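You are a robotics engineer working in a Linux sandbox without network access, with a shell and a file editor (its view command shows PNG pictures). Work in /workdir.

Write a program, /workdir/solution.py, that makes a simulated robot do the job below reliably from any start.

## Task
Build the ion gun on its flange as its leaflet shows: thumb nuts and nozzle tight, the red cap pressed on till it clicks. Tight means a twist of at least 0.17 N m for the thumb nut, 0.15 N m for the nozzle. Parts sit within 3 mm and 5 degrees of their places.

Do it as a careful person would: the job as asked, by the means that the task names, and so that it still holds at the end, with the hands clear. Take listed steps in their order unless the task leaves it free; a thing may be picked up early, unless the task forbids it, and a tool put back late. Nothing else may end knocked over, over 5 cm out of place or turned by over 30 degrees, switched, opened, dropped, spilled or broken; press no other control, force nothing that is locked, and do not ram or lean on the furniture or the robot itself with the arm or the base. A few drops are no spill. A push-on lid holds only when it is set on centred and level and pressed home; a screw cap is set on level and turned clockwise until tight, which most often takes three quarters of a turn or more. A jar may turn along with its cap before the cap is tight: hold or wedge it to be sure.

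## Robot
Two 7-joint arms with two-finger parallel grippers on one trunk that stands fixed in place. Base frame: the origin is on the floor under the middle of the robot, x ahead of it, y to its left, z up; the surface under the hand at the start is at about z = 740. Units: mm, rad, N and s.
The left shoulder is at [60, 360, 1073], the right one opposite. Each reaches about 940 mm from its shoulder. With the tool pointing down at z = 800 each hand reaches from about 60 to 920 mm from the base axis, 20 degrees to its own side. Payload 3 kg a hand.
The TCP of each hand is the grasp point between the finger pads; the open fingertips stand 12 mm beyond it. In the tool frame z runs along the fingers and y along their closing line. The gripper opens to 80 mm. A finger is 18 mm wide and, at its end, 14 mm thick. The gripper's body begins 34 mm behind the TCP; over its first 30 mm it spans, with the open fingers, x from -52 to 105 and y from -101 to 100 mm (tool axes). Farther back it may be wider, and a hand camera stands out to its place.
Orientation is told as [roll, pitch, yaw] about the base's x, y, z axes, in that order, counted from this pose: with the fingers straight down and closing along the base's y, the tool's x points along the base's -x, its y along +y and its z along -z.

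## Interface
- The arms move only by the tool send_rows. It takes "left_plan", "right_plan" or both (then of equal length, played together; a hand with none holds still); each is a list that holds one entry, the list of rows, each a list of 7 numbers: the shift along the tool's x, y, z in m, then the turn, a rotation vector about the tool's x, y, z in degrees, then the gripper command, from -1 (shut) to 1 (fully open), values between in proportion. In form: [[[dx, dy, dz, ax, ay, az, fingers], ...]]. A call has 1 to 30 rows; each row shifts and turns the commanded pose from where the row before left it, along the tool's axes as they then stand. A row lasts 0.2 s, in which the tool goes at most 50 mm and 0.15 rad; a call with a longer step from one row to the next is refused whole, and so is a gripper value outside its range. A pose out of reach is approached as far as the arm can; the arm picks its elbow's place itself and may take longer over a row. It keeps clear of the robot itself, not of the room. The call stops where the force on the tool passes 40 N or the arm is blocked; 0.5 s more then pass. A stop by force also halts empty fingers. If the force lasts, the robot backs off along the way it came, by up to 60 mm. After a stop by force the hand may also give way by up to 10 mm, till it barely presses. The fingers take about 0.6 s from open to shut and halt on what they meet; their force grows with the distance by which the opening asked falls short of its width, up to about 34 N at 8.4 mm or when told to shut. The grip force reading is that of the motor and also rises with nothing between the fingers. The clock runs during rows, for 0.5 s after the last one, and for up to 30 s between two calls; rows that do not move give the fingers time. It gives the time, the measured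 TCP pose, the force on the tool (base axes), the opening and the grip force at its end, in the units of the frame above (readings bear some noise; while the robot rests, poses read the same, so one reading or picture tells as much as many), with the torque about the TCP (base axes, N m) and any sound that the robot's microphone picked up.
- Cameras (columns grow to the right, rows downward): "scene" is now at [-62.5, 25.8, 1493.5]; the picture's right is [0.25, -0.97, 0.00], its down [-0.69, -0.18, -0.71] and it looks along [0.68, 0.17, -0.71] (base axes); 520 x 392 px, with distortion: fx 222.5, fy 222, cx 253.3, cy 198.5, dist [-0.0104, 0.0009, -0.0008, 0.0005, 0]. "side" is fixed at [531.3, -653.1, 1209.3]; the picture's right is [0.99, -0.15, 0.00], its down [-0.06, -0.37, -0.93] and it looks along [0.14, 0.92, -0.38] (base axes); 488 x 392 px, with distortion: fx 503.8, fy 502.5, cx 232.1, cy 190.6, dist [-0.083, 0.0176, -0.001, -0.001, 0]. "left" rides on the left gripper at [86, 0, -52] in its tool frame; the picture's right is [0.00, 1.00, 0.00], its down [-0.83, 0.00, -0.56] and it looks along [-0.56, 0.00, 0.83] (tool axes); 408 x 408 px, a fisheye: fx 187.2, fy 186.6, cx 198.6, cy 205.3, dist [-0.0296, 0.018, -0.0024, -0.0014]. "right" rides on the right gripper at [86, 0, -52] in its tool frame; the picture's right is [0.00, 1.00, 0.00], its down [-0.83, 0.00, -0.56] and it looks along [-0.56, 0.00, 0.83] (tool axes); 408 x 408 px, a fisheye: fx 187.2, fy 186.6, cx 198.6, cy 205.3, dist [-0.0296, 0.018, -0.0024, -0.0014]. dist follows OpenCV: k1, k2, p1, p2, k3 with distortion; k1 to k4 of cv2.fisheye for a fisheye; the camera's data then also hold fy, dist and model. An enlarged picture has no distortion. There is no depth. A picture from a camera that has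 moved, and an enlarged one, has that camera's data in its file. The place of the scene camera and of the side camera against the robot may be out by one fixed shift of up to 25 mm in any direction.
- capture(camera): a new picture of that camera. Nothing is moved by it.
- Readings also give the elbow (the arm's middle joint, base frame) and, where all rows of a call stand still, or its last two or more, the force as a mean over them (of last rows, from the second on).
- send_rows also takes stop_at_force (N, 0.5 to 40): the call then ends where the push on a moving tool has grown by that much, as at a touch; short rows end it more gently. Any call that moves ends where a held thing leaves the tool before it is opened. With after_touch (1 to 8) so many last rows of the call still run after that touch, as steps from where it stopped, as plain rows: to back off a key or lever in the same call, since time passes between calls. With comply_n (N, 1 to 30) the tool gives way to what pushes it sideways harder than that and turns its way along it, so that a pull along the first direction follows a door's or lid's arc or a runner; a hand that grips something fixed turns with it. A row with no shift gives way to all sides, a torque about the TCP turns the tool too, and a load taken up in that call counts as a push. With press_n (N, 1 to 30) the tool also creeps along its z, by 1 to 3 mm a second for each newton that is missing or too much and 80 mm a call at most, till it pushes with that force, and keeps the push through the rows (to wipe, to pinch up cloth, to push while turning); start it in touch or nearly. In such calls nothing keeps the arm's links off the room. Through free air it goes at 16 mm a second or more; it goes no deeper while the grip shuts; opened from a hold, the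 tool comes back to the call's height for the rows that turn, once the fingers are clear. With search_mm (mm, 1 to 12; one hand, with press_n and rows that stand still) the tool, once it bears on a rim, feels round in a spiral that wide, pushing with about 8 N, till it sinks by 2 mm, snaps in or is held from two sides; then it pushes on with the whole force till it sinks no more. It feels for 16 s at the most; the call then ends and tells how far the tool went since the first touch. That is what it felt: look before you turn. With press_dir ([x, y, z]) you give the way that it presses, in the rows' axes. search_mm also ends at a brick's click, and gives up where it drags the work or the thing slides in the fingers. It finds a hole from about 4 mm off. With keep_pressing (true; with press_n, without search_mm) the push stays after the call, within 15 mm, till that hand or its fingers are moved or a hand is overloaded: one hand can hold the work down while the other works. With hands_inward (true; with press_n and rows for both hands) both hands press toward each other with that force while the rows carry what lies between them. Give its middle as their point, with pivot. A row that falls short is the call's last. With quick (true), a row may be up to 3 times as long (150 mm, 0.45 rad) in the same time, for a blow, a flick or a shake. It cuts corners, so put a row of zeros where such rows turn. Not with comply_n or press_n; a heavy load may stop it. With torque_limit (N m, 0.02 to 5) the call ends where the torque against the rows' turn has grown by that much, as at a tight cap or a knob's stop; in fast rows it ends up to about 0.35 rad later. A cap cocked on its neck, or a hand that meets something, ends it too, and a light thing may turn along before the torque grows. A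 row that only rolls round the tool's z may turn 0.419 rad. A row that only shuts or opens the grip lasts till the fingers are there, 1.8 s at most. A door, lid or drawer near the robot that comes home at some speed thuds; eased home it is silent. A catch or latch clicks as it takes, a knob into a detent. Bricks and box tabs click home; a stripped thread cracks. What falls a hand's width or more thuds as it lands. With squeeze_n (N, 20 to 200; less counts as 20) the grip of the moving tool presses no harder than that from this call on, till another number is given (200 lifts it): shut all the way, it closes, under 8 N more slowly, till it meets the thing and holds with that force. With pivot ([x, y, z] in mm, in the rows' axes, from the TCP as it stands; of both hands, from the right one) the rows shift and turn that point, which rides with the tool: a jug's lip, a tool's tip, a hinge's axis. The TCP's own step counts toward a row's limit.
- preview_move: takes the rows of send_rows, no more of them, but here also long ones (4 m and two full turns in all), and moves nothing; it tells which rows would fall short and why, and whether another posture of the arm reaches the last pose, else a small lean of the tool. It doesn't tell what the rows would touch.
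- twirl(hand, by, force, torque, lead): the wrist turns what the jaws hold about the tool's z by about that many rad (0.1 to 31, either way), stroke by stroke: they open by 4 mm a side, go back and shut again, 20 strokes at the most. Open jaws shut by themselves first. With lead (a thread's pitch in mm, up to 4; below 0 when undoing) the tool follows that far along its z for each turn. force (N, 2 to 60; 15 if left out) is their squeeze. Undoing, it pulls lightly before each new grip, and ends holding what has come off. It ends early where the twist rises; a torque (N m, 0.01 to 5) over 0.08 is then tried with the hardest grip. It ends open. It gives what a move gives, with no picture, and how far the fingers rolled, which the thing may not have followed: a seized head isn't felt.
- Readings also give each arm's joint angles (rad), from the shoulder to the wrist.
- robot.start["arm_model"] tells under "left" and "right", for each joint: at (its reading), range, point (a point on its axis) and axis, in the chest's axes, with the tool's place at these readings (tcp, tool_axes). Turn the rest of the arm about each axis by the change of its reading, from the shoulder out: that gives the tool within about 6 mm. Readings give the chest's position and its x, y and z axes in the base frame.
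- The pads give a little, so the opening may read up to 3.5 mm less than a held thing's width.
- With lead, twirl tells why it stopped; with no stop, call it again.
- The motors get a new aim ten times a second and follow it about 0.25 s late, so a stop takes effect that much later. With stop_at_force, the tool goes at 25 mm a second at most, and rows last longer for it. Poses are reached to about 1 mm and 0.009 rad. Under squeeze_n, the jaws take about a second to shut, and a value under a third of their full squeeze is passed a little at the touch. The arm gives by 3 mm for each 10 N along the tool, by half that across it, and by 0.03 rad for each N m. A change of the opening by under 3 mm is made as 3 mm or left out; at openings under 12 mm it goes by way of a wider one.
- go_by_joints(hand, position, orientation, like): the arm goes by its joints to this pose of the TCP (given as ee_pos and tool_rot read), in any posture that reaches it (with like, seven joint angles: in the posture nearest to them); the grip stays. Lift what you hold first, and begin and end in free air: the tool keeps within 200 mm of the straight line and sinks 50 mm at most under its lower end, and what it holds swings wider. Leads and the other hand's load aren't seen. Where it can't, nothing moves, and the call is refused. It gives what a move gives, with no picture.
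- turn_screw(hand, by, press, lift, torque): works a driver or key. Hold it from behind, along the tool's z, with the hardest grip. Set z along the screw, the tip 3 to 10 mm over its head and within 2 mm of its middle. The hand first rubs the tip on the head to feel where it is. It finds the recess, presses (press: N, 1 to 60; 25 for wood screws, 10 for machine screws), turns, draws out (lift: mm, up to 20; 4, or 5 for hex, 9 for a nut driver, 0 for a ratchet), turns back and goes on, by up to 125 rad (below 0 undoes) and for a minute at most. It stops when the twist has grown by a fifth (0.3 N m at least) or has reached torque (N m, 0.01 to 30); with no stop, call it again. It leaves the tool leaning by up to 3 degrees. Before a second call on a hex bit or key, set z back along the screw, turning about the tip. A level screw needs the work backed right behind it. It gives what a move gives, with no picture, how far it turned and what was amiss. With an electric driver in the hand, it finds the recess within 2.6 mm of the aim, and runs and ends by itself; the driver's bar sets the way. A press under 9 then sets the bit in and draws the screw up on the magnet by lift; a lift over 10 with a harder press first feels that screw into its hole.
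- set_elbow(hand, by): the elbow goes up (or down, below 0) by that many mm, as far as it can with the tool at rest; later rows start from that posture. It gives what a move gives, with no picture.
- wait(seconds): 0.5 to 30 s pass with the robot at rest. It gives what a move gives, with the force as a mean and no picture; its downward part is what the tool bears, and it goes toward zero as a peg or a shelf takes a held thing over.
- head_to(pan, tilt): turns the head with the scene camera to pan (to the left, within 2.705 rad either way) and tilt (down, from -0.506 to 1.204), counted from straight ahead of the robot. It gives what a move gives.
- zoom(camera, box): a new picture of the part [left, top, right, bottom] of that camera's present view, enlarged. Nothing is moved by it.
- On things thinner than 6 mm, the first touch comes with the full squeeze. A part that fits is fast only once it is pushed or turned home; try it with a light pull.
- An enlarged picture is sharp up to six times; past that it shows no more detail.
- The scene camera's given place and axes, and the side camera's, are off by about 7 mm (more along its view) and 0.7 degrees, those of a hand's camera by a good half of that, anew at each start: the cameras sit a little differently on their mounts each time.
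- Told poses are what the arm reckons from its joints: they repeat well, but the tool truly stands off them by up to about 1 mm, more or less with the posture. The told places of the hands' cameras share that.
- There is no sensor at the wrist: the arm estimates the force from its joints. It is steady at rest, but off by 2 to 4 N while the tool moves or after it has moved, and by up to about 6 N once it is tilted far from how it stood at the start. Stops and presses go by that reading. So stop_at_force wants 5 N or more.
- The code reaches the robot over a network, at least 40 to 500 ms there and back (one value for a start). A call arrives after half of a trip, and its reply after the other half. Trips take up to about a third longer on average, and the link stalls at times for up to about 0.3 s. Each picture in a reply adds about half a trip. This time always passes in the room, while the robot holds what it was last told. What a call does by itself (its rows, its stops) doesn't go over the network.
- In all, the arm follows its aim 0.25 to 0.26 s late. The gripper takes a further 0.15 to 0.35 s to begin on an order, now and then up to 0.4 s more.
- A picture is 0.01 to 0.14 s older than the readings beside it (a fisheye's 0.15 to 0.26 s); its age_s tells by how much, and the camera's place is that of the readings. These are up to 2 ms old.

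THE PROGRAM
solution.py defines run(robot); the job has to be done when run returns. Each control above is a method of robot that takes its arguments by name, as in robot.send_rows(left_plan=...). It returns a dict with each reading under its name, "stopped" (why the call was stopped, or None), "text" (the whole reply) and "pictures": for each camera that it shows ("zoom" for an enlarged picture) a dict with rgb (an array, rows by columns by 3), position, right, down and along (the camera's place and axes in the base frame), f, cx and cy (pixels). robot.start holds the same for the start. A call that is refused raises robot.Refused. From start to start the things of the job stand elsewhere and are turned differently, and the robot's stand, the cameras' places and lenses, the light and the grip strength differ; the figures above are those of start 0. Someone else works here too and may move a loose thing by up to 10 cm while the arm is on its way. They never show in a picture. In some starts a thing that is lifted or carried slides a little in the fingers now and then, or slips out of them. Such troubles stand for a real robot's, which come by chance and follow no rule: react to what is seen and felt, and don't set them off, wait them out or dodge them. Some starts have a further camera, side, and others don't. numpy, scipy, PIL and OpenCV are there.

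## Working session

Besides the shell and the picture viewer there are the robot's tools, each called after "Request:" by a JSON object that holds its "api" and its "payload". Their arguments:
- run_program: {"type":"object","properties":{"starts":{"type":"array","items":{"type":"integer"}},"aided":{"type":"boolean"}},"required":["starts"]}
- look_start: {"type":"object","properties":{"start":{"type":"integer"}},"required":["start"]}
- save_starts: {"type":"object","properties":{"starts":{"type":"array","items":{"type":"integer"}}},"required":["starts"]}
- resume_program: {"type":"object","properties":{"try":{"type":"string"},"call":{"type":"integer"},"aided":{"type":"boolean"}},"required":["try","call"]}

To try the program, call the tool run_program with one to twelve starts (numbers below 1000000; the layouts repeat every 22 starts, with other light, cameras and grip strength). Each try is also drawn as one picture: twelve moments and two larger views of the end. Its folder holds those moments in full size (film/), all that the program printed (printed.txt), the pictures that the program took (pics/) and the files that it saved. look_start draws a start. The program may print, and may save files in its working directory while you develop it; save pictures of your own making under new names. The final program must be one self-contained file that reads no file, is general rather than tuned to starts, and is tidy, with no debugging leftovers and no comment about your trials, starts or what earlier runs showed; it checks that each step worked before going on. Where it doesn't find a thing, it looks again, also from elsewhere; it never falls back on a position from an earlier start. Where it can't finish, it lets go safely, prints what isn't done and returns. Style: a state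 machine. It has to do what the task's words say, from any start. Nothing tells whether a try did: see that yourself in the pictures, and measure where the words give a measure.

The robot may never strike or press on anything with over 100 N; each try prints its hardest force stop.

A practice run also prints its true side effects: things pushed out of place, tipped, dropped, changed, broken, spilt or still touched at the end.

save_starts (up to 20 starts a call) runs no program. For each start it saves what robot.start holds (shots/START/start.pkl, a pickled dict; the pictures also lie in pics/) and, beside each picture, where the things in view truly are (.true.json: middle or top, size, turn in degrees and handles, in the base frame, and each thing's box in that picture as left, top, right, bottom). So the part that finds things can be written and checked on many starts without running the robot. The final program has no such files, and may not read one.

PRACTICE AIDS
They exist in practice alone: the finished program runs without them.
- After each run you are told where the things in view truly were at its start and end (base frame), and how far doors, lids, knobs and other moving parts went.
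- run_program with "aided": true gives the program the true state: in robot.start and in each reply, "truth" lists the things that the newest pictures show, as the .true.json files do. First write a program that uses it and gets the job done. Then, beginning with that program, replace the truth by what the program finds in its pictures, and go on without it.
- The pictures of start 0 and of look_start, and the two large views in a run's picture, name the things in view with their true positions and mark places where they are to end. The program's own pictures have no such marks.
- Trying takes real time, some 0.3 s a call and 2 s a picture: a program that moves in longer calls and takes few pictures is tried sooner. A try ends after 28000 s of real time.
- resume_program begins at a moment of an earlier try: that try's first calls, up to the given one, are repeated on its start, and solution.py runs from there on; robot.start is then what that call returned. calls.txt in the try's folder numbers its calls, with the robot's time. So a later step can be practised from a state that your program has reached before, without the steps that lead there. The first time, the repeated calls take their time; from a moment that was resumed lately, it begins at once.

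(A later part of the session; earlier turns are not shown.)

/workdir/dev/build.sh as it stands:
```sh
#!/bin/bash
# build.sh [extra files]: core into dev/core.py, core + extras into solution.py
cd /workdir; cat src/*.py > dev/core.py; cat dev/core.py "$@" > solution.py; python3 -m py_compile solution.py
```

```bash
cd /workdir && cat src/e_bench.py src/f_plan.py
```

```text
# --------------------------------------------------------------------------- the bench

def depth_inside(polygon, points):
    """How far inside a convex, counter-clockwise polygon the points are; negative outside."""
    inward = unit(np.roll(polygon, -1, 0) - polygon)[:, ::-1] * (-1, 1)
    return (np.asarray(points)[..., :2] @ inward.T - (polygon * inward).sum(1)).min(-1)


def mosaic(views, images, points):
    """The mean of the images at each point, over the views that show it."""
    total, count = np.zeros(points.shape[:-1]), np.zeros(points.shape[:-1])
    for view, image in zip(views, images):
        uv = view.project(points)
        known = sample(view.known, uv)
        total, count = total + known * sample(image.astype(np.float32), uv), count + known
    return (total / np.maximum(count, 0.5)).astype(np.float32)


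def patch_outline(mask, points):
    """The points round the mask's largest patch."""
    mask = cv2.morphologyEx(mask.astype(np.uint8), cv2.MORPH_OPEN, np.ones((5, 5), np.uint8))
    contours, _ = cv2.findContours(mask, cv2.RETR_EXTERNAL, cv2.CHAIN_APPROX_NONE)
    if not contours:
        raise Trouble("the table and its mat were not seen")
    columns, rows = max(contours, key=cv2.contourArea)[:, 0].T
    return points[rows, columns, :2].astype(np.float32)


def orientations(kind):
    """The ways that a part can lie, coarsely: first the usual ones, then those that lean on something."""
    if kind.plate:
        leans = [polar(tilt * DEG, a * DEG) for tilt in (14, 28) for a in range(0, 360, 45)]
        return [[turn(lean) @ turn_z(spin * DEG) for lean in group for spin in range(0, 120, step)]
                for group, step in (([np.zeros(3)], 6), (leans, 12))]

    def tilted(tilts):
        counts = [(tilt, max(1, round(16 * np.sin(tilt * DEG)))) for tilt in tilts if tilt <= 90 or not kind.either_way]
        return [turn_z(2 * np.pi * k / count) @ turn_y(tilt * DEG) for tilt, count in counts for k in range(count)]
    return [tilted((0, 90, 180)), tilted((22, 45, 68, 112, 135, 158))]


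class Bench:
    """What is known of the table, the mat, the flange and the things on them."""
    AREA = (440, 1000), (-640, 800)

    def __init__(self):
        self.flange = Frame(np.array([0, 0, 740 + MAT_HEIGHT + FLANGE_HEIGHT]))
        self.table = None
        self.loose, self.built = [], []

    @property
    def mat(self):
        return self.flange(MAT)[:, :2]

    @property
    def mat_z(self):
        return self.flange.pos[2] - FLANGE_HEIGHT

    @property
    def table_z(self):
        return self.mat_z - MAT_HEIGHT

    @property
    def travel_z(self):
        """A height for the TCP at which a held part clears the finished gun."""
        return self.flange.pos[2] + 145

    def floor(self, points, margin=0.0):
        """The height of the table or the mat under the points."""
        return np.where(depth_inside(self.mat, points) > -margin, self.mat_z, self.table_z)

    def plane(self, z=0.0, step=2.0):
        return grid(*(np.arange(*span, step) for span in self.AREA), [z])[:, :, 0]

    def find_table(self, views):
        points = self.plane(self.table_z)
        covered = mosaic(views, [(table < 0.13) | (mat < 0.2) for table, mat in (v.ground() for v in views)], points)
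        outline = cv2.convexHull(patch_outline(covered > 0.5, points))
        self.table = cv2.approxPolyDP(outline, 2, True)[:, 0].astype(float)

    def find_flange(self, views):
        """Finds the flange by its holes, in the middle of the blue mat."""
        points = self.plane(self.mat_z)
        blue = mosaic(views, [view.ground()[1] < 0.2 for view in views], points) > 0.7
        place = np.r_[cv2.minAreaRect(patch_outline(blue, points))[0], self.flange.pos[2]]
        frames = [Frame(place, turn_z(yaw * DEG)) for yaw in range(-180, 180, 3)]
        shifts = grid(np.arange(-20, 21), np.arange(-20, 21), (-6, 0, 6)).reshape(-1, 3)
        holes = place + FLANGE.points
        near = sorted(views, key=lambda view: -view.scale(place) * view.shows(holes).mean() ** 2)[:3]
        score, found = search(FLANGE, None, near, frames, shifts, 0.7)[0]
        if score < 10:
            raise Trouble("the flange was not seen")
        self.flange = Frame(np.r_[found.pos[:2], place[2]], found.rot)

    def covers(self):
        return [(FLANGE, self.flange)] + [(thing.kind.shape, thing.frame) for thing in self.built]

    def obstacles(self, near, without=None):
        """Points on all that stands round a place, the mat's edges included."""
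        corners = self.flange(MAT)
        points = [np.linspace(a, b, 200) for a, b in zip(corners, np.roll(corners, 1, 0))]
        points += [frame(shape.skin) for shape, frame in self.covers() + [(FITTINGS, self.flange)]]
        points = np.vstack(points + [thing.skin for thing in self.loose if thing is not without])
        return points[np.linalg.norm(points[:, :2] - near[:2], axis=1) < 150]

    def masked(self, view):
        """The view without the gun and the mat's fittings."""
        return view.without(view.silhouette([frame(hull) for shape, frame in self.covers() + [(FITTINGS, self.flange)]
                                             for hull in shape.hulls]))

    def wary_of_label(self, view):
        """The view without the label's outline, and with little trust in its lettering."""
        depth = depth_inside(self.flange(LABEL)[:, :2], view.floor_points(self.mat_z))
        return view.without(np.where(np.abs(depth) < 1.5, 0.9, 0.7 * (depth > 0)))

    def seeds(self, kind, views, points):
        """The places where the views agree that there is enough of this kind's colour."""
        shape = kind.shape
        width = 56 if kind.plate else min(2 * shape.radius, max(shape.height, 1.4 * shape.radius))
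        step = points[1, 0, 0] - points[0, 0, 0]
        evidence = [np.maximum(view.evidence(kind.colour), 0) for view in views]
        points, floor = points.copy(), self.floor(points)
        masses, lifts = [], np.array([shape.height / 2, min(shape.radius, 12.0)])
        for lift in lifts:
            points[..., 2] = floor + lift
            mass = mosaic(views, evidence, points) * (depth_inside(self.table, points) > 3)
            masses.append(cv2.GaussianBlur(mass, (0, 0), 0.25 * width / step, borderType=cv2.BORDER_CONSTANT))
        points[..., 2], mass = floor + lifts[np.argmax(masses, 0)], np.max(masses, 0)
        window = np.ones((int(0.7 * width / step) * 2 + 1,) * 2, np.uint8)
        peaks = (mass >= cv2.dilate(mass, window)) & (mass > 0.3)
        return points[peaks][np.argsort(-mass[peaks])]

    def fit(self, kind, seed, views):
        """The pose near the seed in which this kind explains the views best, or None."""
        shape = kind.shape
        around = seed + grid(*[np.array([-0.5, 0, 0.5]) * shape.radius] * 2, [0]).reshape(-1, 3)
        views = sorted((view for view in views if view.shows(around).mean() > 0.3),
                       key=lambda view: -view.scale(seed) * view.shows(around).mean() ** 2)[:3]
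        if not views:
            return None
        scale = np.clip(min(view.scale(seed) for view in views), 1.5, 3.5)
        patches = [view.patch(seed, shape.size + 16, scale) for view in views]
        offsets = np.arange(-1, 1.01, 0.1) * np.clip(0.6 * shape.size, 4, 18)
        edge = depth_inside(self.mat, seed)
        levels = [0.0] if edge < -shape.size - 5 else [MAT_HEIGHT] if edge > shape.size else [0, 4, 8, MAT_HEIGHT]
        best = None
        for rots in orientations(kind):
            frames = [Frame(np.r_[(seed - rot @ shape.middle)[:2], self.table_z - (shape.corners @ rot[2]).min()], rot)
                      for rot in rots]
            coarse = search(shape, kind.colour, views, frames, grid(offsets, offsets, levels).reshape(-1, 3),
                            np.clip(16 / shape.size, 0.7, 1.6))
            things = [self.polish(kind, frame, patches) for _, frame in coarse[:4]]
            best = max(things + [best] * bool(best), key=lambda thing: thing.score)
            if best.match > 0.85 or best.score < 0:
                break
        return best

    def polish(self, kind, frame, views):
        """Refines a pose. One that rests flat or on its side is preferred to one that leans."""
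        shape = kind.shape

        def settled(start, leeway, reaches):
            def place(values, _=None):
                return nudged(start, shape.middle, values[:3], values[3:])
            found = place(refine(shape, views, place, leeway, reaches))
            score, match = judge(shape, kind.colour, views, found)
            corners = found(shape.corners)
            gap = (corners[:, 2] - self.floor(corners, -1.5)).min()
            return Thing(kind, found, score - 4 * max(0, abs(gap) - 1.5), match)

        best = settled(frame, [3, 3, 2, 0.3, 0.3, 0.3], (2.5, 1.8, 1.2, 0.8, 0.6))
        frame = best.frame
        lean = wrap(frame.tilt, np.pi / 2)
        if abs(lean) < 15 * DEG:
            frame = nudged(frame, shape.middle, np.zeros(3), lean * unit(np.cross(frame.axis, UP)))
            frame = frame.shifted((self.floor(best.middle) - frame(shape.corners)[:, 2].min()) * UP)
            resting = settled(frame, [2, 2, 0.3, 1e-4, 1e-4, 0.3], (1.5, 1.0, 0.6))
            if resting.score > 0.93 * best.score:
                best = resting
        if kind.either_way and best.frame.axis[2] < 0:
            best.frame = Frame(best.frame((0, 0, shape.height)), best.frame.rot @ turn_y(np.pi))
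        return best

    def detect(self, views, kinds, points, expected=(), others=()):
        """The things that the views show over a grid of points.

        Those `expected` are first tried where they were; `others` are known and left out.
        """
        def worth(thing):
            near = [view for view in views if view.frames(thing.middle)]
            return judge(thing.kind.shape, thing.kind.colour, near, thing.frame)[0] if near else 0

        def explain(thing):
            hulls = [thing.frame(hull) for hull in thing.kind.shape.hulls]
            for k, view in enumerate(views):
                mask = cv2.dilate(view.silhouette(hulls), np.ones((5, 5), np.uint8))
                views[k], seeding[k] = view.without(mask), seeding[k].without(mask)

        def take_best(trials, least_match):
            trials = [(worth(trial), trial) for trial in trials if trial and trial.match > least_match]
            for score, trial in sorted(trials, key=lambda item: -item[0]):
                inside = trial.middle + 0.6 * (trial.skin - trial.middle)
                if trial.score > 22 and worth(trial) > max(0.5 * score, 8) \
                        and not any(thing.contains(inside) for thing in things):
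                    things.append(trial)
                    explain(trial)

        views, things = [self.masked(view) for view in views], []
        seeding = [view.without(depth_inside(self.table, view.floor_points(self.table_z)) < 2) for view in views]
        views = [self.wary_of_label(view) for view in views]
        for other in others:
            explain(other)
        take_best([self.polish(thing.kind, thing.frame, views) for thing in expected], 0.75)
        for group in ([kind for kind in kinds if kind.plate], [kind for kind in kinds if not kind.plate]):
            take_best([self.fit(kind, seed, views) for kind in group for seed in self.seeds(kind, seeding, points)], 0.4)
        return things


MOUNT_LEEWAY = np.array([20, 20, 10, 0.2, 6, 6, 6, 0.02, 0.02, 0.02])


def corrections(flange, values):
    """The flange and the camera's mount that ten values stand for."""
    return Frame(flange.pos + values[:3], turn_z(values[3]) @ flange.rot), Frame(values[4:7], turn(values[7:]))


def misplaced(flange, values, view):
    """Where the flange seems to be to a view that lacks the correction of its mount."""
    flange, mount = corrections(flange, values)
    return view.frame @ mount.inverse() @ view.frame.inverse() @ flange


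def calibrate(hand, bench, shots):
    """Finds how the camera sits on its mount from pictures of the flange's holes. Returns the flange's frame."""
    hand.mount = Frame(np.zeros(3))
    start, marks = bench.flange, FLANGE.points[::8]
    offsets = np.arange(-14, 14.1, 0.7)
    frames = [Frame(start.pos, turn_z(yaw * DEG) @ start.rot) for yaw in (-3, 0, 3)]
    views, sightings = [], []
    for view in map(hand.view, shots):
        _, rough = search(FLANGE, None, [view], frames, grid(offsets, offsets, [0.0]).reshape(-1, 3), 1.0)[0]

        def free(values, _=None):
            return nudged(rough, np.zeros(3), values[:3], values[3:])
        seen = free(refine(FLANGE, [view], free, [5, 5, 5, 0.01, 0.01, 0.05], (2.5, 2, 1.2, 0.8)))
        if judge(FLANGE, None, [view], seen)[1] > 0.5:
            views.append(view)
            sightings.append(view.project(seen(marks)))
    if len(views) < 4:
        raise Trouble(f"the {hand.side} camera did not see the flange well")

    def misses(values):
        return np.concatenate([(view.project(misplaced(start, values, view)(marks)) - uv).ravel()
                               for view, uv in zip(views, sightings)] + [values / MOUNT_LEEWAY])
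    first = least_squares(misses, 0 * MOUNT_LEEWAY, x_scale=MOUNT_LEEWAY, loss="soft_l1").x
    values = first + refine(FLANGE, views, lambda more, view: misplaced(start, first + more, view), MOUNT_LEEWAY,
                            (1.2, 0.8, 0.6))
    if np.median([judge(FLANGE, None, [view], misplaced(start, values, view))[1] for view in views]) < 0.5:
        raise Trouble(f"the {hand.side} camera's pictures of the flange do not agree")
    flange, hand.mount = corrections(start, values)
    return flange
# --------------------------------------------------------------------------- planning

LOOK_HEIGHT = 115.0     # of the TCP over the flange, where the empty hand clears the finished gun


def viewpoints(hand, bench, point, distances):
    """Poses within reach from which the hand's camera sees the point."""
    poses = []
    for yaw, pitch, off, distance in product(np.arange(-180, 106, 15) * DEG * hand.outward, (-0.45, -0.2, 0.05, 0.3),
                                             (-0.55, -0.2, 0.15), distances):
        rot = tool_rot(yaw, pitch)
        ray = rot @ CAMERA.rot @ (0, np.sin(off), np.cos(off))
        pose = Pose(point - distance * ray - rot @ CAMERA.pos, yaw, pitch)
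        if ray[2] < -0.6 and pose.pos[2] > bench.flange.pos[2] + LOOK_HEIGHT and hand.strain(pose) < 0.9:
            poses.append(pose)
    return poses


def telling_viewpoints(hand, bench, count):
    """The viewpoints of the flange that together tell most about how the camera sits on its mount."""
    poses = viewpoints(hand, bench, bench.flange.pos, (190, 250, 330))
    marks, slopes = FLANGE.points[::16], []
    for pose in poses:
        view = View(np.zeros((1, 1)), pose.frame @ CAMERA, 1000, (0, 0))
        moved = [view.project(misplaced(bench.flange, step, view)(marks)) for step in np.diag(MOUNT_LEEWAY) * 1e-3]
        slope = (np.array(moved) - view.project(bench.flange(marks))).reshape(len(moved), -1) * 1e3
        slopes.append(slope @ slope.T)
    chosen, known = [], np.eye(len(MOUNT_LEEWAY))
    while poses and len(chosen) < count:
        best = np.argmax([np.linalg.slogdet(known + slope)[1] for slope in slopes])
        chosen.append(poses.pop(best))
        known = known + slopes.pop(best)
    return sorted(chosen, key=lambda pose: -pose.yaw * hand.outward)


def spread_views(hand, bench, point, radius, count, distance=175):
    """Views of the point, past the gun and from well apart, with little turning of the wrist."""
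    poses = [pose for pose in viewpoints(hand, bench, point, (distance, 1.35 * distance))
             if np.linalg.norm((point - bench.flange.pos)[:2]) < 60
             or not GUN.hides(bench.flange.local(point[None]), bench.flange.local(pose.frame(CAMERA.pos)))[0]]
    rays = np.array([point - pose.frame(CAMERA.pos) for pose in poses]).reshape(-1, 3)
    yaws = np.array([pose.yaw for pose in poses])
    merit = -np.array([0.2 * abs(pose.pitch) + 0.2 * hand.strain(pose) for pose in poses])
    merit -= np.linalg.norm(rays, axis=1) / 400 + np.abs(unit(rays)[:, 2] + 0.8)
    views, apart = [], np.full(len(poses), 0.75)
    for _ in range(min(len(poses), count + 8)):
        best = np.argmax(merit + apart - 0.15 * np.abs(yaws - hand.pose.yaw))
        merit[best] = -np.inf
        path = hand.route(poses[best], bench.flange.pos[2] + LOOK_HEIGHT)
        if path:
            hand.move(*path)
            views.append(hand.look(point, radius))
            apart = np.minimum(apart, np.linalg.norm(unit(rays) - unit(rays[best]), axis=1))
        else:
            merit -= 0.5 * (np.abs(yaws - yaws[best]) < 0.3)
        if len(views) == count:
            break
    return views


def clearance(frame, boxes, points):
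    """The distance from the boxes, which ride on the frame, to the nearest point; 30 at the most."""
    local = frame.local(points)
    local = local[((local > boxes[:, :3].min(0) - 30) & (local < boxes[:, 3:].max(0) + 30)).all(1)][:, None]
    beyond = np.maximum(boxes[:, :3] - local, local - boxes[:, 3:]).astype(np.float32)
    return float((np.linalg.norm(np.maximum(beyond, 0), axis=2) + np.minimum(beyond.max(2), 0)).min(initial=30))


def room(bench, pose, gap, points, own=None, lifts=(0, 12)):
    """How clear of the points the hand stays as it comes down to the pose; 0 if it meets the floor or `own`."""
    frame, boxes = pose.frame, gripper_boxes(gap)
    corners = frame(box_corners(boxes).reshape(-1, 3))
    if (corners[:, 2] - bench.floor(corners)).min() < 0.9 or (own is not None and clearance(frame, boxes, own) < 0.7):
        return 0.0
    points = points[points[:, 2] > corners[:, 2].min() - 6]
    return min(clearance(frame.shifted(lift * UP), boxes, points) for lift in lifts)


def pinch(point, yaw, pitch, tip, offset=0.0):
    """The pose with the pads' middle `offset` past the point and their lowest corner at the height `tip`."""
    middle = np.r_[point[:2], tip + 9 * (np.cos(pitch) + abs(np.sin(pitch)))] + polar(offset, yaw)
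    return Pose(middle - 3 * tool_rot(yaw, pitch)[:, 2], yaw, pitch)


def squared(kind, held):
    """A part's frame in the tool once the fingers have shut on its sides."""
    middle = kind.shape.middle
    return nudged(held, middle, -held(middle) * (0, 1, 0), np.cross(held.axis, unit(held.axis * (1, 0, 1))))


def upright_pitch(held):
    return float(np.arctan2(held.axis[0], -held.axis[2]))


def upright_at(held, foot, yaw):
    """The pose that holds the part upright with its foot at this place."""
    pitch = upright_pitch(held)
    return Pose(foot - tool_rot(yaw, pitch) @ held.pos, yaw, pitch)


@dataclass(eq=False)
class Plan:
    """How to take a thing, and where to bring it: to its seat, or to a free spot if it has none."""
    hand: Hand
    thing: Thing
    take: Pose
    held: Frame         # the thing in the tool's frame
    width: float        # of the thing between the fingers
    gap: float          # to which the fingers open round it
    cost: float
    put: Pose = None
    seat: Seat = None


ENOUGH_ROOM, SLACKS = 1.2, (9.0, 5.0)
PITCHES = np.array([-33, -22, -10, 0, 15, 32, 48]) * DEG


def tight(clear):
    return 6 / max(clear, 0.1)


def roomy_gap(bench, pose, width, points, own):
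    """The opening with which the hand best gets round a thing, and the cost of that; (None, inf) if it can't."""
    for slack in SLACKS:
        clear = room(bench, pose, width + slack, points, own)
        if clear > ENOUGH_ROOM:
            return width + slack, tight(clear) + 0.6 * (SLACKS[0] - slack)
    return None, np.inf


def fitting_plans(hands, bench, thing, seat):
    """The ways to bring an upright part straight to its seat, best first."""
    kind, plans = thing.kind, []
    if thing.frame.tilt > 7 * DEG:
        return plans
    width, own = 2 * kind.grip[0], thing.skin
    around, gun = bench.obstacles(thing.middle, thing), bench.obstacles(bench.flange.pos, thing)
    for rank, (tip, pitch, offset) in enumerate(product(seat.tips, np.array(seat.pitches) * DEG, seat.offsets)):
        if len(plans) > 60 and rank >= len(seat.offsets) * len(seat.pitches):
            break
        grip = pinch(np.zeros(3), 0, pitch, tip, offset).frame.inverse()
        foot = bench.flange(np.r_[seat.at, max(seat.home, seat.lowest - tip)])
        takes, puts = [], []
        for step in range(24):
            for hand in hands:
                for yaw in hand.yaws(bench.flange.heading + step * 15 * DEG):
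                    put = upright_at(grip, foot, yaw)
                    strain = max(hand.strain(put), hand.strain(put.at_height(bench.travel_z)))
                    if strain < 1:
                        puts.append((hand, step, put, strain))
                for yaw in hand.yaws(thing.frame.heading * kind.plate + step * 15 * DEG):
                    lean = np.arctan2(thing.frame.axis @ polar(1, yaw), thing.frame.axis[2])
                    middle = tool_rot(yaw, pitch + lean) @ grip(kind.shape.middle)
                    take = Pose(thing.middle - middle, yaw, pitch + lean)
                    if hand.strain(take) < 1:
                        takes.append((hand, step, take, hand.strain(take)))
        at_seat = {step: room(bench, put, width + 5, gun, lifts=range(0, 90, 10)) for _, step, put, _ in puts}
        at_thing = {step: roomy_gap(bench, take, width, around, own) for _, step, take, _ in takes}
        for hand, step, take, strain in takes:
            gap, cost = at_thing[step]
            ends = [(tight(at_seat[end]) + 2 * far + 0.3 * abs(put.yaw - take.yaw), put) for other, end, put, far in puts
                    if other is hand and at_seat[end] > ENOUGH_ROOM and not (kind.plate and (end - step) % 8)]
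            if gap and ends:
                more, put = min(ends, key=lambda end: end[0])
                cost += more + 2 * strain + 0.25 * rank + 0.3 * abs(offset) + hand.pose.apart(take) / 500
                plans.append(Plan(hand, thing, take, squared(kind, take.frame.inverse() @ thing.frame), width, gap,
                                  cost, put, seat))
    return sorted(plans, key=lambda plan: plan.cost)


def setting_down(kind, held):
    """The pitch at which to set a held part down, and how much work that leaves.

    The part is stood upright if the wrist gets near enough to that, else laid on its side,
    from where the next hold stands it up.
    """
    upright = upright_pitch(held)
    goals = [(upright, 0), (upright + np.pi, 0 if kind.either_way else 24), (upright + np.pi / 2, 12),
             (upright - np.pi / 2, 12)]
    options = []
    for goal, work in goals[:1] if kind.plate else goals:
        pitch = np.clip(wrap(goal), PITCHES[0], PITCHES[-1])
        short = abs(wrap(goal) - pitch) / DEG
        options.append((work + (short / 7) ** 2 + abs(pitch) + 100 * (short > 18), pitch))
    return min(options)[::-1]


def holds(hands, bench, thing):
    """The ways to take a thing in order to set it down better, without regard to what stands round it."""
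    kind, frame = thing.kind, thing.frame
    radius, bottom, top = kind.grip
    band = frame(np.outer(np.linspace(bottom, top, 21), UP))
    lying = np.arctan2(frame.axis[1], frame.axis[0])
    standing = abs(wrap(frame.tilt, np.pi)) < 7 * DEG
    ways = [(yaw, False) for yaw in (np.arange(24) * 15 * DEG if standing else (lying, lying + np.pi))]
    if abs(frame.tilt - np.pi / 2) < 20 * DEG:
        ways += [(lying + np.pi / 2, True), (lying - np.pi / 2, True)]
    floor = bench.floor(thing.middle[None])[0]
    plans = []
    for (yaw, by_ends), pitch, offset, tip in product(ways, PITCHES, (0, 3, -3, 6, -6), np.arange(-10.5, 24, 2.5)):
        if floor + tip < bench.table_z + 1:
            continue
        take = pinch(thing.middle if by_ends else band[10], yaw, pitch, floor + tip, offset)
        held = take.frame.inverse() @ frame
        if by_ends:
            x, _, z = held(kind.shape.middle)
            contact = 8 * (abs(x) < 6 and -3 < z < 9) - 0.4 * abs(offset)
            width, (put_pitch, work) = kind.shape.height, (pitch, 15 + abs(pitch))
        else:
            x, _, z = take.frame.local(band).T
            contact = ((np.abs(x) < 8.2) & (z > -5.2) & (z < 11.2)).mean() * (top - bottom)
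            if contact < 4.5:
                continue
            width, held = 2 * radius, squared(kind, held)
            put_pitch, work = setting_down(kind, held)
        rot = tool_rot(0, put_pitch)
        lowest = (held(kind.shape.corners) @ rot[2]).min()
        drop = max(0.4, 1.6 + lowest - (box_corners(gripper_boxes(width)) @ rot[2]).min())
        if contact < 4.5 or drop > 7 or work > 100:
            continue
        put = Pose(np.r_[-(rot @ held(kind.shape.middle))[:2], drop - lowest], 0, put_pitch)
        cost = work + 0.7 * drop + 0.8 * max(0, 9 - contact) + abs(pitch) + 0.1 * abs(offset)
        for hand in hands:
            for pose in (Pose(take.pos, way, pitch) for way in hand.yaws(yaw)):
                if hand.strain(pose) < 1:
                    more = 2 * hand.strain(pose) + hand.pose.apart(pose) / 500
                    plans.append(Plan(hand, thing, pose, held, width, 0, cost + more, put))
    return sorted(plans, key=lambda plan: plan.cost)


def free_spots(hands, bench, thing):
    """Places on the mat where a thing can be set down and taken to the gun from, best first."""
    spots = bench.flange(grid(np.arange(-120, 121, 12), np.arange(-300, 301, 12), [-FLANGE_HEIGHT]).reshape(-1, 3))
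    points = np.vstack([bench.flange(FITTINGS.skin)] + [other.skin for other in bench.loose if other is not thing])
    free = np.minimum(cKDTree(points[:, :2]).query(spots[:, :2])[0], depth_inside(bench.mat, spots) - 5)
    free -= thing.kind.shape.size
    good = (free > 6) & (np.linalg.norm(spots - bench.flange.pos, axis=1) > 130)
    fitters = [hand for hand in hands if hand.strain(Pose(bench.flange.pos + 100 * UP)) < 0.9] or hands
    costs = [150 / free + 6 * min(hand.strain(Pose(spot + 20 * UP)) for hand in fitters) ** 2 + spot[0] / 100
             + np.linalg.norm(spot - thing.middle) / 300 for spot, free in zip(spots[good], free[good])]
    chosen = []
    for spot in spots[good][np.argsort(costs)]:
        if all(np.linalg.norm(spot - other) > 35 for other in chosen):
            chosen.append(spot)
    return chosen[:12]


def place_for(plan, put, bench, spots):
    """Where over the spots the plan's hand can let go; `put` is that pose for a spot at the origin."""
    for spot in spots:
        points, options = bench.obstacles(spot, plan.thing), []
        for yaw in np.arange(-210, 121, 30) * DEG * plan.hand.outward:
            pose = Pose(spot + turn_z(yaw) @ put.pos, yaw, put.pitch)
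            strain = max(plan.hand.strain(pose), plan.hand.strain(pose.at_height(bench.travel_z)))
            if strain < 0.9 and (clear := room(bench, pose, plan.width + 14, points)) > 4:
                options.append((3 * tight(clear) + 3 * strain + 0.3 * abs(yaw - plan.take.yaw), pose))
        if options:
            return min(options, key=lambda option: option[0])[1]
    return None


def moving_plans(hands, bench, thing):
    """The ways to bring a thing to a free spot and stand it better there, best first."""
    around, own, spots = bench.obstacles(thing.middle, thing), thing.skin, free_spots(hands, bench, thing)
    plans = []
    for plan in holds(hands, bench, thing):
        if len(plans) > 5 and plan.cost > sorted(other.cost for other in plans)[5]:
            break
        plan.gap, cost = roomy_gap(bench, plan.take, plan.width, around, own)
        plan.cost += cost
        if plan.gap:
            plans.append(plan)
    for plan in sorted(plans, key=lambda plan: plan.cost):
        plan.put = place_for(plan, plan.put, bench, spots)
        if plan.put:
            yield plan
```

```bash
cd /workdir && cat dev/lib.py dev/t_det.py dev/t_plan.py dev/hk_dev.py dev/hk_survey.py dev/hk_exp.py; ls /tmp/things*.pkl /tmp/cal_*; ls runs
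```

```text
from core import *
import core, pickle,time,sys,json,glob,os
np.set_printoptions(precision=2,suppress=True,linewidth=170)
class Rb: pass
def truth(s):
    best=[]
    for f in glob.glob(f'/workdir/shots/{s}/pics/*.true.json'):
        d=json.load(open(f)); d=d if isinstance(d,list) else d.get('things',d)
        for t in d:
            if not any(t['name']==b['name'] and np.linalg.norm(np.array(t['centre'])-b['centre'])<2 for b in best): best.append(t)
    return best
def load(s,run='009'):
    D=pickle.load(open(f'/workdir/runs/{run}_start{s}/survey.pkl','rb'))
    r=Rb(); r.start=D['start']; H={k:Hand(r,k) for k in('left','right')}; b=Bench()
    cf=f'/tmp/cal_{run}_{s}.pkl'
    for k,h in H.items(): h.balance(D['S'][k])
    if os.path.exists(cf):
        c=pickle.load(open(cf,'rb'))
        for k,h in H.items(): h.mount=Frame(*c[k])
        b.flange=Frame(*c['flange'])
    else:
        views=[h.view(x) for k,h in H.items() for x in D['S'][k]]
        b.find_flange(views)
        F={k:calibrate(h,b,D['C'][k]) for k,h in H.items()}
        b.flange=F['left']
        pickle.dump(dict({k:(h.mount.pos,h.mount.rot) for k,h in H.items()},flange=(b.flange.pos,b.flange.rot)),open(cf,'wb'))
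    views=[h.view(x) for k,h in H.items() for x in D['S'][k]]
    b.find_table(views)
    return D,H,b,views
def draw(view,things,zoom=1,col=(255,0,255),label=True):
    im=np.clip(view.rgb,0,255).astype(np.uint8); im=cv2.resize(im,None,fx=zoom,fy=zoom,interpolation=cv2.INTER_CUBIC)
    for t in things:
        shape,frame,name=(t.kind.shape,t.frame,t.kind.name) if hasattr(t,'kind') else (t[0],t[1],'')
        _,uv,_,_=strokes(shape,frame,view)
        for u,v in ((uv+.5)*zoom-.5).round().astype(int):
            if 0<=u<im.shape[1] and 0<=v<im.shape[0]: im[v,u]=col
        if label and len(uv) and name!='peg':
            u,v=((uv.max(0)+.5)*zoom).astype(int); cv2.putText(im,name[:6],(int(u),int(v)),0,0.4,(255,255,0),1)
    return im
def save(path,ims,cols):
    h=max(i.shape[0] for i in ims); w=max(i.shape[1] for i in ims); rows=-(-len(ims)//cols)
    out=np.zeros((rows*h,cols*w,3),np.uint8)
    for k,i in enumerate(ims): out[k//cols*h:k//cols*h+i.shape[0],k%cols*w:k%cols*w+i.shape[1]]=i
    cv2.imwrite(path,out[...,::-1])
KINDS=list(dict.fromkeys(s.kind for s in LEAFLET)); COUNT={k:sum(s.kind is k for s in LEAFLET) for k in KINDS}; KN={k.name:k for k in KINDS}
from lib import *
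verbose=len(sys.argv)==2
for s in map(int,sys.argv[1:]):
    D,H,b,views=load(s); t0=time.process_time(); things=b.detect(views,KINDS,b.plane(0.0)); T=truth(s)
    print('start',s,'time',round(time.process_time()-t0,1),{k.name:n for k in KINDS if (n:=sum(t.kind is k for t in things))!=COUNT[k]})
    for t in things:
        near=min(T,key=lambda x:np.linalg.norm(x['centre']-t.middle)); d=near['centre']-t.middle
        ok=np.linalg.norm(d)<(13 if t.kind.plate else 9)
        if verbose or t.match<.7 or (ok and near['name']!=t.kind.name) or 8<t.frame.tilt/DEG or (not ok and t.kind not in(NUT,CAP)):
          print(f"  {t.kind.name:16s}{t.middle.round(0)} tilt {t.frame.tilt/DEG:4.0f} sc {t.score:5.0f} m {t.match:.2f}", (f"{'ok ' if near['name']==t.kind.name else 'WRONG '+near['name']} {d.round(1)} tilt {near['tilt']}" if ok else ''))
    for x in T:
        if not any(np.linalg.norm(x['centre']-t.middle)<13 for t in things): print('  MISSED',x['name'],x['centre'],x['tilt'])
    save(f'/tmp/det{s}.png',[draw(v,things) for v in views],4)
    pickle.dump([(t.kind.name,t.frame.pos,t.frame.rot,t.score,t.match) for t in things],open(f'/tmp/things{s}.pkl','wb'))
from lib import *
for s in map(int,sys.argv[1:]):
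    D,H,b,views=load(s); tr=truth(s); hands=list(H.values())
    b.loose=[Thing(KN[n],Frame(p,R),sc,m) for n,p,R,sc,m in pickle.load(open(f'/tmp/things{s}.pkl','rb'))]
    for t in b.loose:
        for x in tr:
            if x['name']=='long spacer' and t.kind is CATHODE and np.linalg.norm(x['centre']-t.middle)<9: t.kind=LONG; t.frame=Frame(np.array(x['centre'])-12*UP)
    print('start',s,b.flange.pos); t00=time.process_time()
    for seat in LEAFLET:
        t=max((t for t in b.loose if t.kind is seat.kind),key=lambda t:t.score); log=f'{t.kind.name:15s}{b.flange.local(t.middle)[:2].round()} t{t.frame.tilt/DEG:.0f} '
        for n in range(5):
            P=fitting_plans(hands,b,t,seat)
            if P: p=P[0]; log+=f'FIT {p.hand.side[0]} y{p.take.yaw/DEG:.0f}>{p.put.yaw/DEG:.0f} p{p.put.pitch/DEG:.0f} c{p.cost:.1f}'; break
            p=next(moving_plans(hands,b,t),None)
            if not p: log+='STUCK'; break
            f=p.put.frame@p.held; lean=wrap(f.tilt,np.pi/2); f=nudged(f,t.kind.shape.middle,np.zeros(3),lean*unit(np.cross(f.axis,UP)))
            if t.kind.either_way and f.axis[2]<-.9: f=Frame(f.pos)
            drop=(p.put.frame@p.held)(t.kind.shape.corners)[:,2].min()-b.mat_z
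            t.frame=f.shifted((b.mat_z-f(t.kind.shape.corners)[:,2].min())*UP)
            log+=f'mv {p.hand.side[0]} {"E" if abs(p.held.axis[1])>.5 else ""}p{p.take.pitch/DEG:.0f}>{p.put.pitch/DEG:.0f} r{lean/DEG:.0f} d{drop:.1f} c{p.cost:.0f} t{t.frame.tilt/DEG:.0f}{b.flange.local(t.middle)[:2].round()} | '
        if 'mv' in log or 'STUCK' in log or len(sys.argv)==2: print(' ',log)
        b.loose.remove(t); b.built.append(Thing(seat.kind,b.flange@Frame(np.r_[seat.at,seat.home])))
    print(' time',round(time.process_time()-t00))


import pickle,io,os,sys,base64,zlib
np.set_printoptions(precision=2,suppress=True,linewidth=170)
class Counting:
    def __init__(s,robot,n=0): s._r=robot; s.n=n; s.start=robot.start; s.Refused=robot.Refused; s.log=[]; s.tag=''
    def __getattr__(s,name):
        f=getattr(s._r,name)
        def g(*a,**k):
            s.n+=1; r=f(*a,**k)
            if name=='zoom': s.log.append((s.n,s.tag,k['camera'],r['pictures']['zoom']))
            return r
        return g
_CL={k:v for k,v in list(globals().items()) if isinstance(v,(type,Kind,Shape)) and getattr(v,'__module__',None)==Frame.__module__}
class _P(pickle.Pickler):
    def persistent_id(s,o):
        if isinstance(o,Counting): return 'robot'
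        for k,v in _CL.items():
            if o is v: return k
class _U(pickle.Unpickler):
    def persistent_load(s,k): return s.robot if k=='robot' else _CL[k]
def dumps(o): f=io.BytesIO(); _P(f).dump(o); return f.getvalue()
def loads(b,robot=None): u=_U(io.BytesIO(b)); u.robot=robot; return u.load()
def checkpoint(robot,name,state):
    print(f'== {robot.n} {name}'); open(f'ck_{robot.n}.pkl','wb').write(dumps((robot.n,name,state)))
def show(h,tag=''):
    r=h.reading; print(f"  {tag} t={r.get('clock',0):.0f} pos {h.frame.pos} F {h.force.round(1)} T {np.array(r[h.side+'_ft_torque'])} w {h.width:.1f} g {r[h.side+'_gripper_force']:.0f} stop {r.get('stopped')}", [k+':'+str(v) for k,v in r.items() if 'sound' in k or 'heard' in k])
import pickle
def vantage(hand,point,dist,yaw,pitch,off=-0.15):
    R=tool_rot(yaw,pitch); d=R@CAMERA.rot@np.array([0,np.sin(off),np.cos(off)])
    return Pose(point-dist*d-R@CAMERA.pos,yaw,pitch)
def run(robot):
    np.set_printoptions(precision=2,suppress=True,linewidth=150)
    L,Rr=Hand(robot,'left'),Hand(robot,'right'); b=Bench(); S={'left':[],'right':[]}; C={'left':[],'right':[]}
    park=lambda h:Pose(np.array([480,480.*h.outward,1050]))
    Rr.move(park(Rr))
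    for h,ys in((L,(160,320,480,640)),(Rr,(-480,-320,-160,0))):
        for y in ys:
            h.move(Pose(np.array([630.,y,1020]),0,0.1))
            S[h.side]+=[h.shoot(np.array([625,y,750.]),125),h.shoot(np.array([790,y,750.]),165)]
        h.balance(S[h.side]); h.move(park(h))
    views=[h.view(s) for h in(L,Rr) for s in S[h.side]]
    b.map(views); b.find_flange(views); print(b.flange.pos,b.flange.heading)
    for h in(L,Rr):
        for yaw,pitch,dist,off in((45,-10,300,-.3),(0,10,215,-.1),(0,-25,330,-.4),(-60,0,230,.15),(-90,-20,260,-.6),(-150,5,215,-.4),(-150,20,320,0),(0,0,230,.15)):
            p=vantage(h,b.flange.pos,dist,yaw*DEG*h.outward,pitch*DEG,off); p=p.at_height(max(p.pos[2],885))
            if h.reaches(p) and h.can_move(p):
                h.move(p); C[h.side].append(h.shoot(b.flange.pos,75)); print(h.side[0],yaw,end=' ')
        h.move(park(h))
        calibrate(h,b,C[h.side]); print(h.mount.pos,Rotation.from_matrix(h.mount.rot).as_rotvec(degrees=True),h.flange.pos,h.flange.heading/DEG)
    pickle.dump(dict(S=S,C=C,start=robot.start),open('survey.pkl','wb'))

RESUME=open('/workdir/runs/010_start0/ck_177.pkl','rb').read()
SAFE=915.
def park(h): return Pose(np.array([480,480.*h.outward,1050]))
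def setup(robot):
    L,Rr=Hand(robot,'left'),Hand(robot,'right'); b=Bench(); S={'left':[],'right':[]}
    Rr.move(park(Rr))
    for h,ys in((L,(160,320,480,640)),(Rr,(-480,-320,-160,0))):
        for y in ys:
            h.move(Pose(np.array([630.,y,1020]),0,0.1))
            S[h.side]+=[h.shoot(np.array([625,y,750.]),125),h.shoot(np.array([790,y,750.]),165)]
        h.balance(S[h.side]); h.move(park(h))
    views=[h.view(s) for h in(L,Rr) for s in S[h.side]]
    b.map(views); b.find_flange(views); print(b.flange.pos,b.flange.heading)
    for h in(Rr,L):
        C=[]
        for p in telling_viewpoints(h,b,8):
            h.move(p); C.append(h.shoot(b.flange.pos,70)); print(p.pos.round(),round(p.yaw/DEG),p.pitch,end='; ')
        h.move(park(h))
        calibrate(h,b,C); print('\n',h.mount.pos,Rotation.from_matrix(h.mount.rot).as_rotvec(degrees=True),h.flange.pos,h.flange.heading/DEG)
    b.flange=L.flange
    return dict(L=L,R=Rr,b=b,step=0)
def find(h,b,kind,near):
    near=np.array(near,float); V=[]
    for p in spread_viewpoints(h,b,near,3):
        h.move(p); V.append(h.look(near,max(40,kind.shape.size+20)))
    t=b.fit(kind,near,V); t=b.polish(kind,t.frame,V); print('  found',kind.name,t.frame.pos,t.frame.tilt/DEG,t.match)
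    return t,V
def level(h,b,t,V):
    f0=Frame(t.frame.pos,turn_z(t.frame.heading) if t.kind.plate else np.eye(3))
    pl=lambda v,_=None: nudged(f0,np.zeros(3),v[:3],[0,0,v[3]])
    f=pl(refine(t.kind.shape,V,pl,[2,2,2,0.1],(1.2,.8,.6))); print('  level',f.pos,f.heading/DEG); return f
def tcp_for(base,yaw,pitch,tip,dx=0):
    R=tool_rot(yaw,pitch); low=(box_corners(gripper_boxes(20)[:2]).reshape(-1,3)@R.T)[:,2].min()
    return Pose(base+[0,0,tip-low]-np.r_[(R@[dx,0,7 if abs(pitch)<.3 else 3])[:2],0],yaw,pitch)
def pick(h,b,kind,near,yaw,pitch,tip,dx=0):
    t,V=find(h,b,kind,near); f=level(h,b,t,V)
    if kind.plate: yaw=yaw+wrap(f.heading-yaw,120*DEG)
    p=tcp_for(f.pos,yaw,pitch,tip,dx); h.gap=2*kind.grip[0]+9
    h.move(p.at_height(SAFE)); h.move(p.shifted(25*UP)); h.move(p,step=8); show(h,'at grip')
    h.set_gap(0); show(h,'shut'); held=h.frame.inverse()@f
    h.move(p.shifted(20*UP),step=10); h.move(p.at_height(SAFE)); show(h,'lifted')
    h.look(h.frame(held(kind.shape.middle)),kind.shape.size+4)
    return held
def seat_pose(b,held,at,z,yaw,pitch):
    R=tool_rot(yaw,pitch); return Pose(b.flange(np.r_[at,z])-R@held.pos,yaw,pitch)
def insert(h,b,held,at,entry,low,yaw,pitch,off=(0,0,0),radius=20):
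    p=lambda z:seat_pose(b,held,at,z,yaw,pitch).shifted(np.array(off,float))
    h.move(p(entry+5).at_height(max(SAFE,p(entry+15).pos[2]))); h.move(p(entry+4),step=15); show(h,'hover'); h.look(b.flange(np.r_[at,entry]),radius)
    st=h.feel(p(low),step=4,stop_at_force=15); show(h,'down'); print('  bottom at',b.flange.local(h.frame(held.pos)),'wanted',low); 
    if st: print(st)
    h.look(b.flange(np.r_[at,low+5]),radius); return st
def release(h,b,w):
    h.set_gap(w+7); show(h,'open'); h.move(h.pose.shifted(15*UP),step=8); h.move(h.pose.at_height(SAFE)); h.look(b.flange.pos+20*UP,60)
def s_magnet(h,b):
    held=pick(h,b,MAGNET,(565,434,757),-np.pi/2,-8*DEG,3)
    insert(h,b,held,(0,0),16.2,8,b.flange.heading-np.pi,-8*DEG); release(h,b,29)
def s_cathode(h,b):
    held=pick(h,b,CATHODE,(641,311,757),0,-8*DEG,3)
    insert(h,b,held,(0,0),16.2,10,b.flange.heading-np.pi,-8*DEG); release(h,b,17.5)
def s_long(near,k,off):
    def f(h,b):
        held=pick(h,b,LONG,near,0,0,14)
        insert(h,b,held,RODS[k],70,13,b.flange.heading+(0,-60*DEG,60*DEG)[k],0,off); release(h,b,13.3)
    return f
STEPS=[s_magnet,s_cathode,s_long((561,364,764),0,(0,0,0)),s_long((652,85,764),1,(0,0,0))]

def s_tol(h,b):
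    held=pick(h,b,LONG,(778,68,764),0,0,14); yaw=b.flange.heading+60*DEG
    p=lambda z,o:seat_pose(b,held,RODS[2],z,yaw,0).shifted(np.array([*o,0.]))
    h.move(p(80,(0,0)).at_height(SAFE))
    for o in ((0,0),(.8,0),(-.8,0),(0,.8),(0,-.8),(1.3,0),(-1.3,0),(0,1.3),(0,-1.3),(2.5,0)):
        h.move(p(80,o),step=10); h.move(p(73,o),step=10); st=h.feel(p(62,o),step=4,stop_at_force=15); print(o,b.flange.local(h.frame(held.pos))-[*RODS[2],0],h.force,bool(st))
        if o[0]==2.5:
            h.send(h.still(5),press_n=10,search_mm=4); print(h.reading['text']); h.resync(); print(b.flange.local(h.frame(held.pos))-[*RODS[2],0]); h.look(h.frame.pos,30)
        else: h.move(h.pose.shifted(12*UP),step=10)
    h.feel(h.pose.at_height(p(13,(0,0)).pos[2]),step=4,stop_at_force=15); show(h); release(h,b,13.3)
def s_plate(kind,near,z,tip):
    def f(h,b):
        held=pick(h,b,kind,near,0,0,tip)
        yaw=wrap(b.flange.heading-(Frame(np.zeros(3),tool_rot(0,0))@held).heading,120*DEG)
        insert(h,b,held,(0,0),70,z,yaw,0,radius=50); release(h,b,2*kind.grip[0])
    return f
def s_sp(kind,near,k,z,tip):
    def f(h,b):
        held=pick(h,b,kind,near,0,0,tip)
        insert(h,b,held,RODS[k],70,z,b.flange.heading+(0,-60*DEG,60*DEG)[k],0); release(h,b,13.3)
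    return f
STEPS+=[s_tol,s_plate(ANODE,(652,424,759),24,5)]+[s_sp(MEDIUM,n,k,28,6) for k,n in enumerate(((686,351,760),(604,306,760),(808,74,760)))]
STEPS+=[s_plate(EXTRACTOR,(767,484,758),43,4.5)]
#MORE
def run(robot):
    robot=Counting(robot); print('can read',os.path.exists('/workdir/NOTES.md'),os.getcwd())
    if RESUME: robot.n,_,S=loads(RESUME,robot)
    else: S=setup(robot)
    while S['step']<len(STEPS):
        checkpoint(robot,str(S['step']),S); STEPS[S['step']](S['L'],S['b']); S['step']+=1
    checkpoint(robot,'end',S)
/tmp/cal_009_1.pkl
/tmp/cal_009_10.pkl
/tmp/cal_009_12.pkl
/tmp/cal_009_15.pkl
/tmp/cal_009_17.pkl
/tmp/cal_009_18.pkl
/tmp/cal_009_19.pkl
/tmp/cal_009_2.pkl
/tmp/cal_009_6.pkl
/tmp/cal_009_7.pkl
/tmp/cal_009_8.pkl
/tmp/things1.pkl
/tmp/things10.pkl
/tmp/things12.pkl
/tmp/things15.pkl
/tmp/things17.pkl
/tmp/things18.pkl
/tmp/things19.pkl
/tmp/things2.pkl
/tmp/things6.pkl
/tmp/things7.pkl
/tmp/things8.pkl
002_start1
003_start0
004_start0
005_start0
006_start0
007_start0
008_start10
008_start7
009_start0
009_start1
009_start10
009_start12
009_start15
009_start17
009_start18
009_start19
009_start2
009_start6
009_start7
009_start8
010_start0
011_start0
```

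View /workdir/start0/pics/000_side.png

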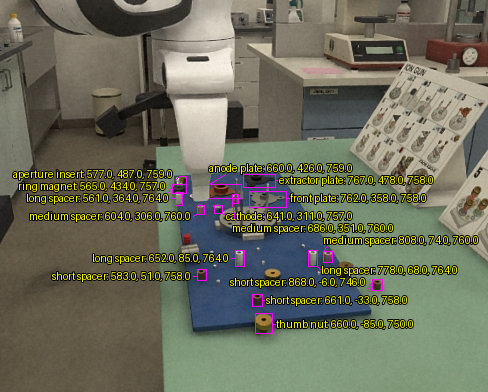

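```bash
cd /workdir && ls runs/011_start0 runs/011_start0/pics | head -60; tail -40 runs/011_start0/printed.txt; ls start0/pics; ls *.png /tmp/*.png | head -80
```

```text
runs/011_start0:
calls.txt
ck_177.pkl
ck_240.pkl
ck_265.pkl
film
film.png
pics
printed.txt
solution.py

runs/011_start0/pics:
209_zoom.json
209_zoom.png
214_zoom.json
214_zoom.png
216_zoom.json
216_zoom.png
219_zoom.json
219_zoom.png
227_zoom.json
227_zoom.png
274_zoom.json
274_zoom.png
279_zoom.json
279_zoom.png
284_zoom.json
284_zoom.png
286_zoom.json
286_zoom.png
288_zoom.json
288_zoom.png
296_zoom.json
296_zoom.png
299_zoom.json
299_zoom.png
301_zoom.json
301_zoom.png
306_zoom.json
306_zoom.png
311_zoom.json
311_zoom.png
313_zoom.json
313_zoom.png
315_zoom.json
315_zoom.png
right_gripper_force: 0.0
right_joint angles: [0.065, -1.04, 1.0, 3.033, 1.566, 1.333, 0.033]
right_elbow: [-194.1, -306.9, 1271.0]
left joints allow a turn about the tool's z of: [5.585, -1.222]
the left tool went since the first touch: [0.4, 2.5, 0.0]
chest position: [-0.3, 0.1, 1072.9]
chest axes: [[1.0, 0.0, 0.0002], [0.0, 1.0, 0.0], [-0.0002, 0.0, 1.0]]
head pan, tilt: [0.25, 0.785]
[ 2.96  2.37 56.63]
   t=350 pos [678.1 202.2 853.2] F [-1.7  3.1  3.3] T [-0.02 -0.21  0.04] w 0.0 g 24 stop stopped in row 3 (left hand): the force on the tool changed by as much as was asked; the commanded pose now lies on the row's line, as far along as the tool got []
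  open t=351 pos [677.1 201.4 853. ] F [-0.7  0.4  0.7] T [-0.04 -0.19  0.1 ] w 20.1 g 0 stop None []
== 240 5
  found anode plate [661.67 416.86 751.52] 1.258711499713055 0.6585026132087493
  level [661.62 416.71 751.73] 99.8917214944388
  at grip t=372 pos [661.6 416.8 769.4] F [-0.6  0.   2.6] T [-0.03 -0.15  0.15] w 42.0 g 0 stop None []
  shut t=374 pos [661.7 416.8 769.5] F [ 0.  -0.3  2.9] T [-0.01 -0.09  0.17] w 32.4 g 34 stop None []
  lifted t=378 pos [661.3 416.2 915. ] F [-0.3  0.   0.2] T [ 0.04 -0.09 -0.03] w 32.4 g 34 stop None []
  hover t=382 pos [693.2 232.7 861.6] F [-1.4 -1.1  0.6] T [ 0.22 -0.07  0.28] w 32.4 g 35 stop None []
  down t=387 pos [693.9 233.2 812.7] F [-1.8  1.5 -0.3] T [-0.19 -0.29  0.16] w 32.4 g 34 stop None []
  bottom at [ 0.53  0.3  24.79] wanted 24
  open t=389 pos [693.9 233.2 812.7] F [-1.8  1.5  0.4] T [-0.18 -0.3   0.16] w 40.5 g 0 stop None []
== 265 6
  found medium spacer [685.86 352.08 751.44] 1.8915997577290764 0.9312655512633694
  level [685.72 351.73 751.39] -0.014340884726622385
Traceback (most recent call last):
  File "solution.py", line 1070, in run
    checkpoint(robot,str(S['step']),S); STEPS[S['step']](S['L'],S['b']); S['step']+=1
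                                        ~~~~~~~~~~~~~~~~^^^^^^^^^^^^^^^
  File "solution.py", line 1059, in f
    held=pick(h,b,kind,near,0,0,tip)
  File "solution.py", line 1013, in pick
    h.move(p.at_height(SAFE)); h.move(p.shifted(25*UP)); h.move(p,step=8); show(h,'at grip')
                                                         ~~~~~~^^^^^^^^^^
  File "solution.py", line 604, in move
    raise Trouble(f"the {self.side} hand was stopped: {stopped}")
<run_path>.Trouble: the left hand was stopped: stopped in row 4 (left hand): the force on the tool passed its limit at 47 N (the readings are from after the stop); the commanded pose is now the measured one
000_left.json
000_left.png
000_right.json
000_right.png
000_scene.json
000_scene.png
000_side.json
000_side.png
/tmp/c.png
/tmp/c2.png
/tmp/det1.png
/tmp/det10.png
/tmp/det12.png
/tmp/det15.png
/tmp/det17.png
/tmp/det18.png
/tmp/det19.png
/tmp/det2.png
/tmp/det6.png
/tmp/det7.png
/tmp/det8.png
/tmp/m.png
/tmp/m2.png
/tmp/m3.pngls: cannot access '*.png': No such file or directory
```

```bash
cd /workdir && dev/build.sh && cd dev && OMP_NUM_THREADS=1 timeout 500 python3 t_plan.py 1
```

```text
start 1 [699.66 118.27 769.84]
  ring magnet    [-66. 156.] t0 FIT l y0>-54 p-8 c4.1
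  cathode        [-107.  -13.] t0 FIT l y0>-54 p-8 c4.1
  long spacer    [  90. -188.] t0 mv r p-22>-22 r0 d0.4 c3 t0[-72. 108.] | FIT l y0>6 p0 c2.9
  long spacer    [-17. 155.] t0 FIT l y-30>-24 p0 c3.0
  long spacer    [-144.  -86.] t0 FIT l y0>6 p0 c5.7
  anode plate    [-143.  255.] t13 mv l p0>13 r0 d0.4 c5 t0[-48. 228.] | FIT l y7>6 p0 c2.1
  medium spacer  [-86. -75.] t0 FIT l y-105>-144 p0 c3.0
  medium spacer  [ 152. -175.] t0 STUCK
  medium spacer  [-143.   82.] t0 mv l p0>0 r0 d0.4 c3 t0[-48. 228.] | FIT l y-75>-84 p0 c2.4
  extractor plate[ 64. 245.] t0 FIT l y7>6 p0 c2.0
  short spacer   [  21. -394.] t0 mv r p0>0 r0 d0.4 c1 t0[ -36. -132.] | FIT l y-45>-39 p0 c3.3
  short spacer   [-118. -276.] t0 FIT l y-15>-24 p0 c4.3
  short spacer   [ -48. -261.] t0 FIT r y15>21 p0 c3.9
  front plate    [ 59. 125.] t0 FIT l y5>6 p0 c2.2
  thumb nut      [  54. -355.] t0 STUCK
  thumb nut      [ -23. -324.] t0 STUCK
  thumb nut      [ 131. -218.] t0 STUCK
  aperture insert[  1. 330.] t172 STUCK
  nozzle         [ -96. -122.] t90 mv l p0>-0 r0 d0.4 c14 t90[ 12. 192.] | mv l p-33>48 r9 d0.4 c6 t0[ 12. 192.] | FIT l y0>6 p0 c3.3
  red cap        [-148.   14.] t0 FIT l y0>6 p-30 c7.0
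 time 70
```

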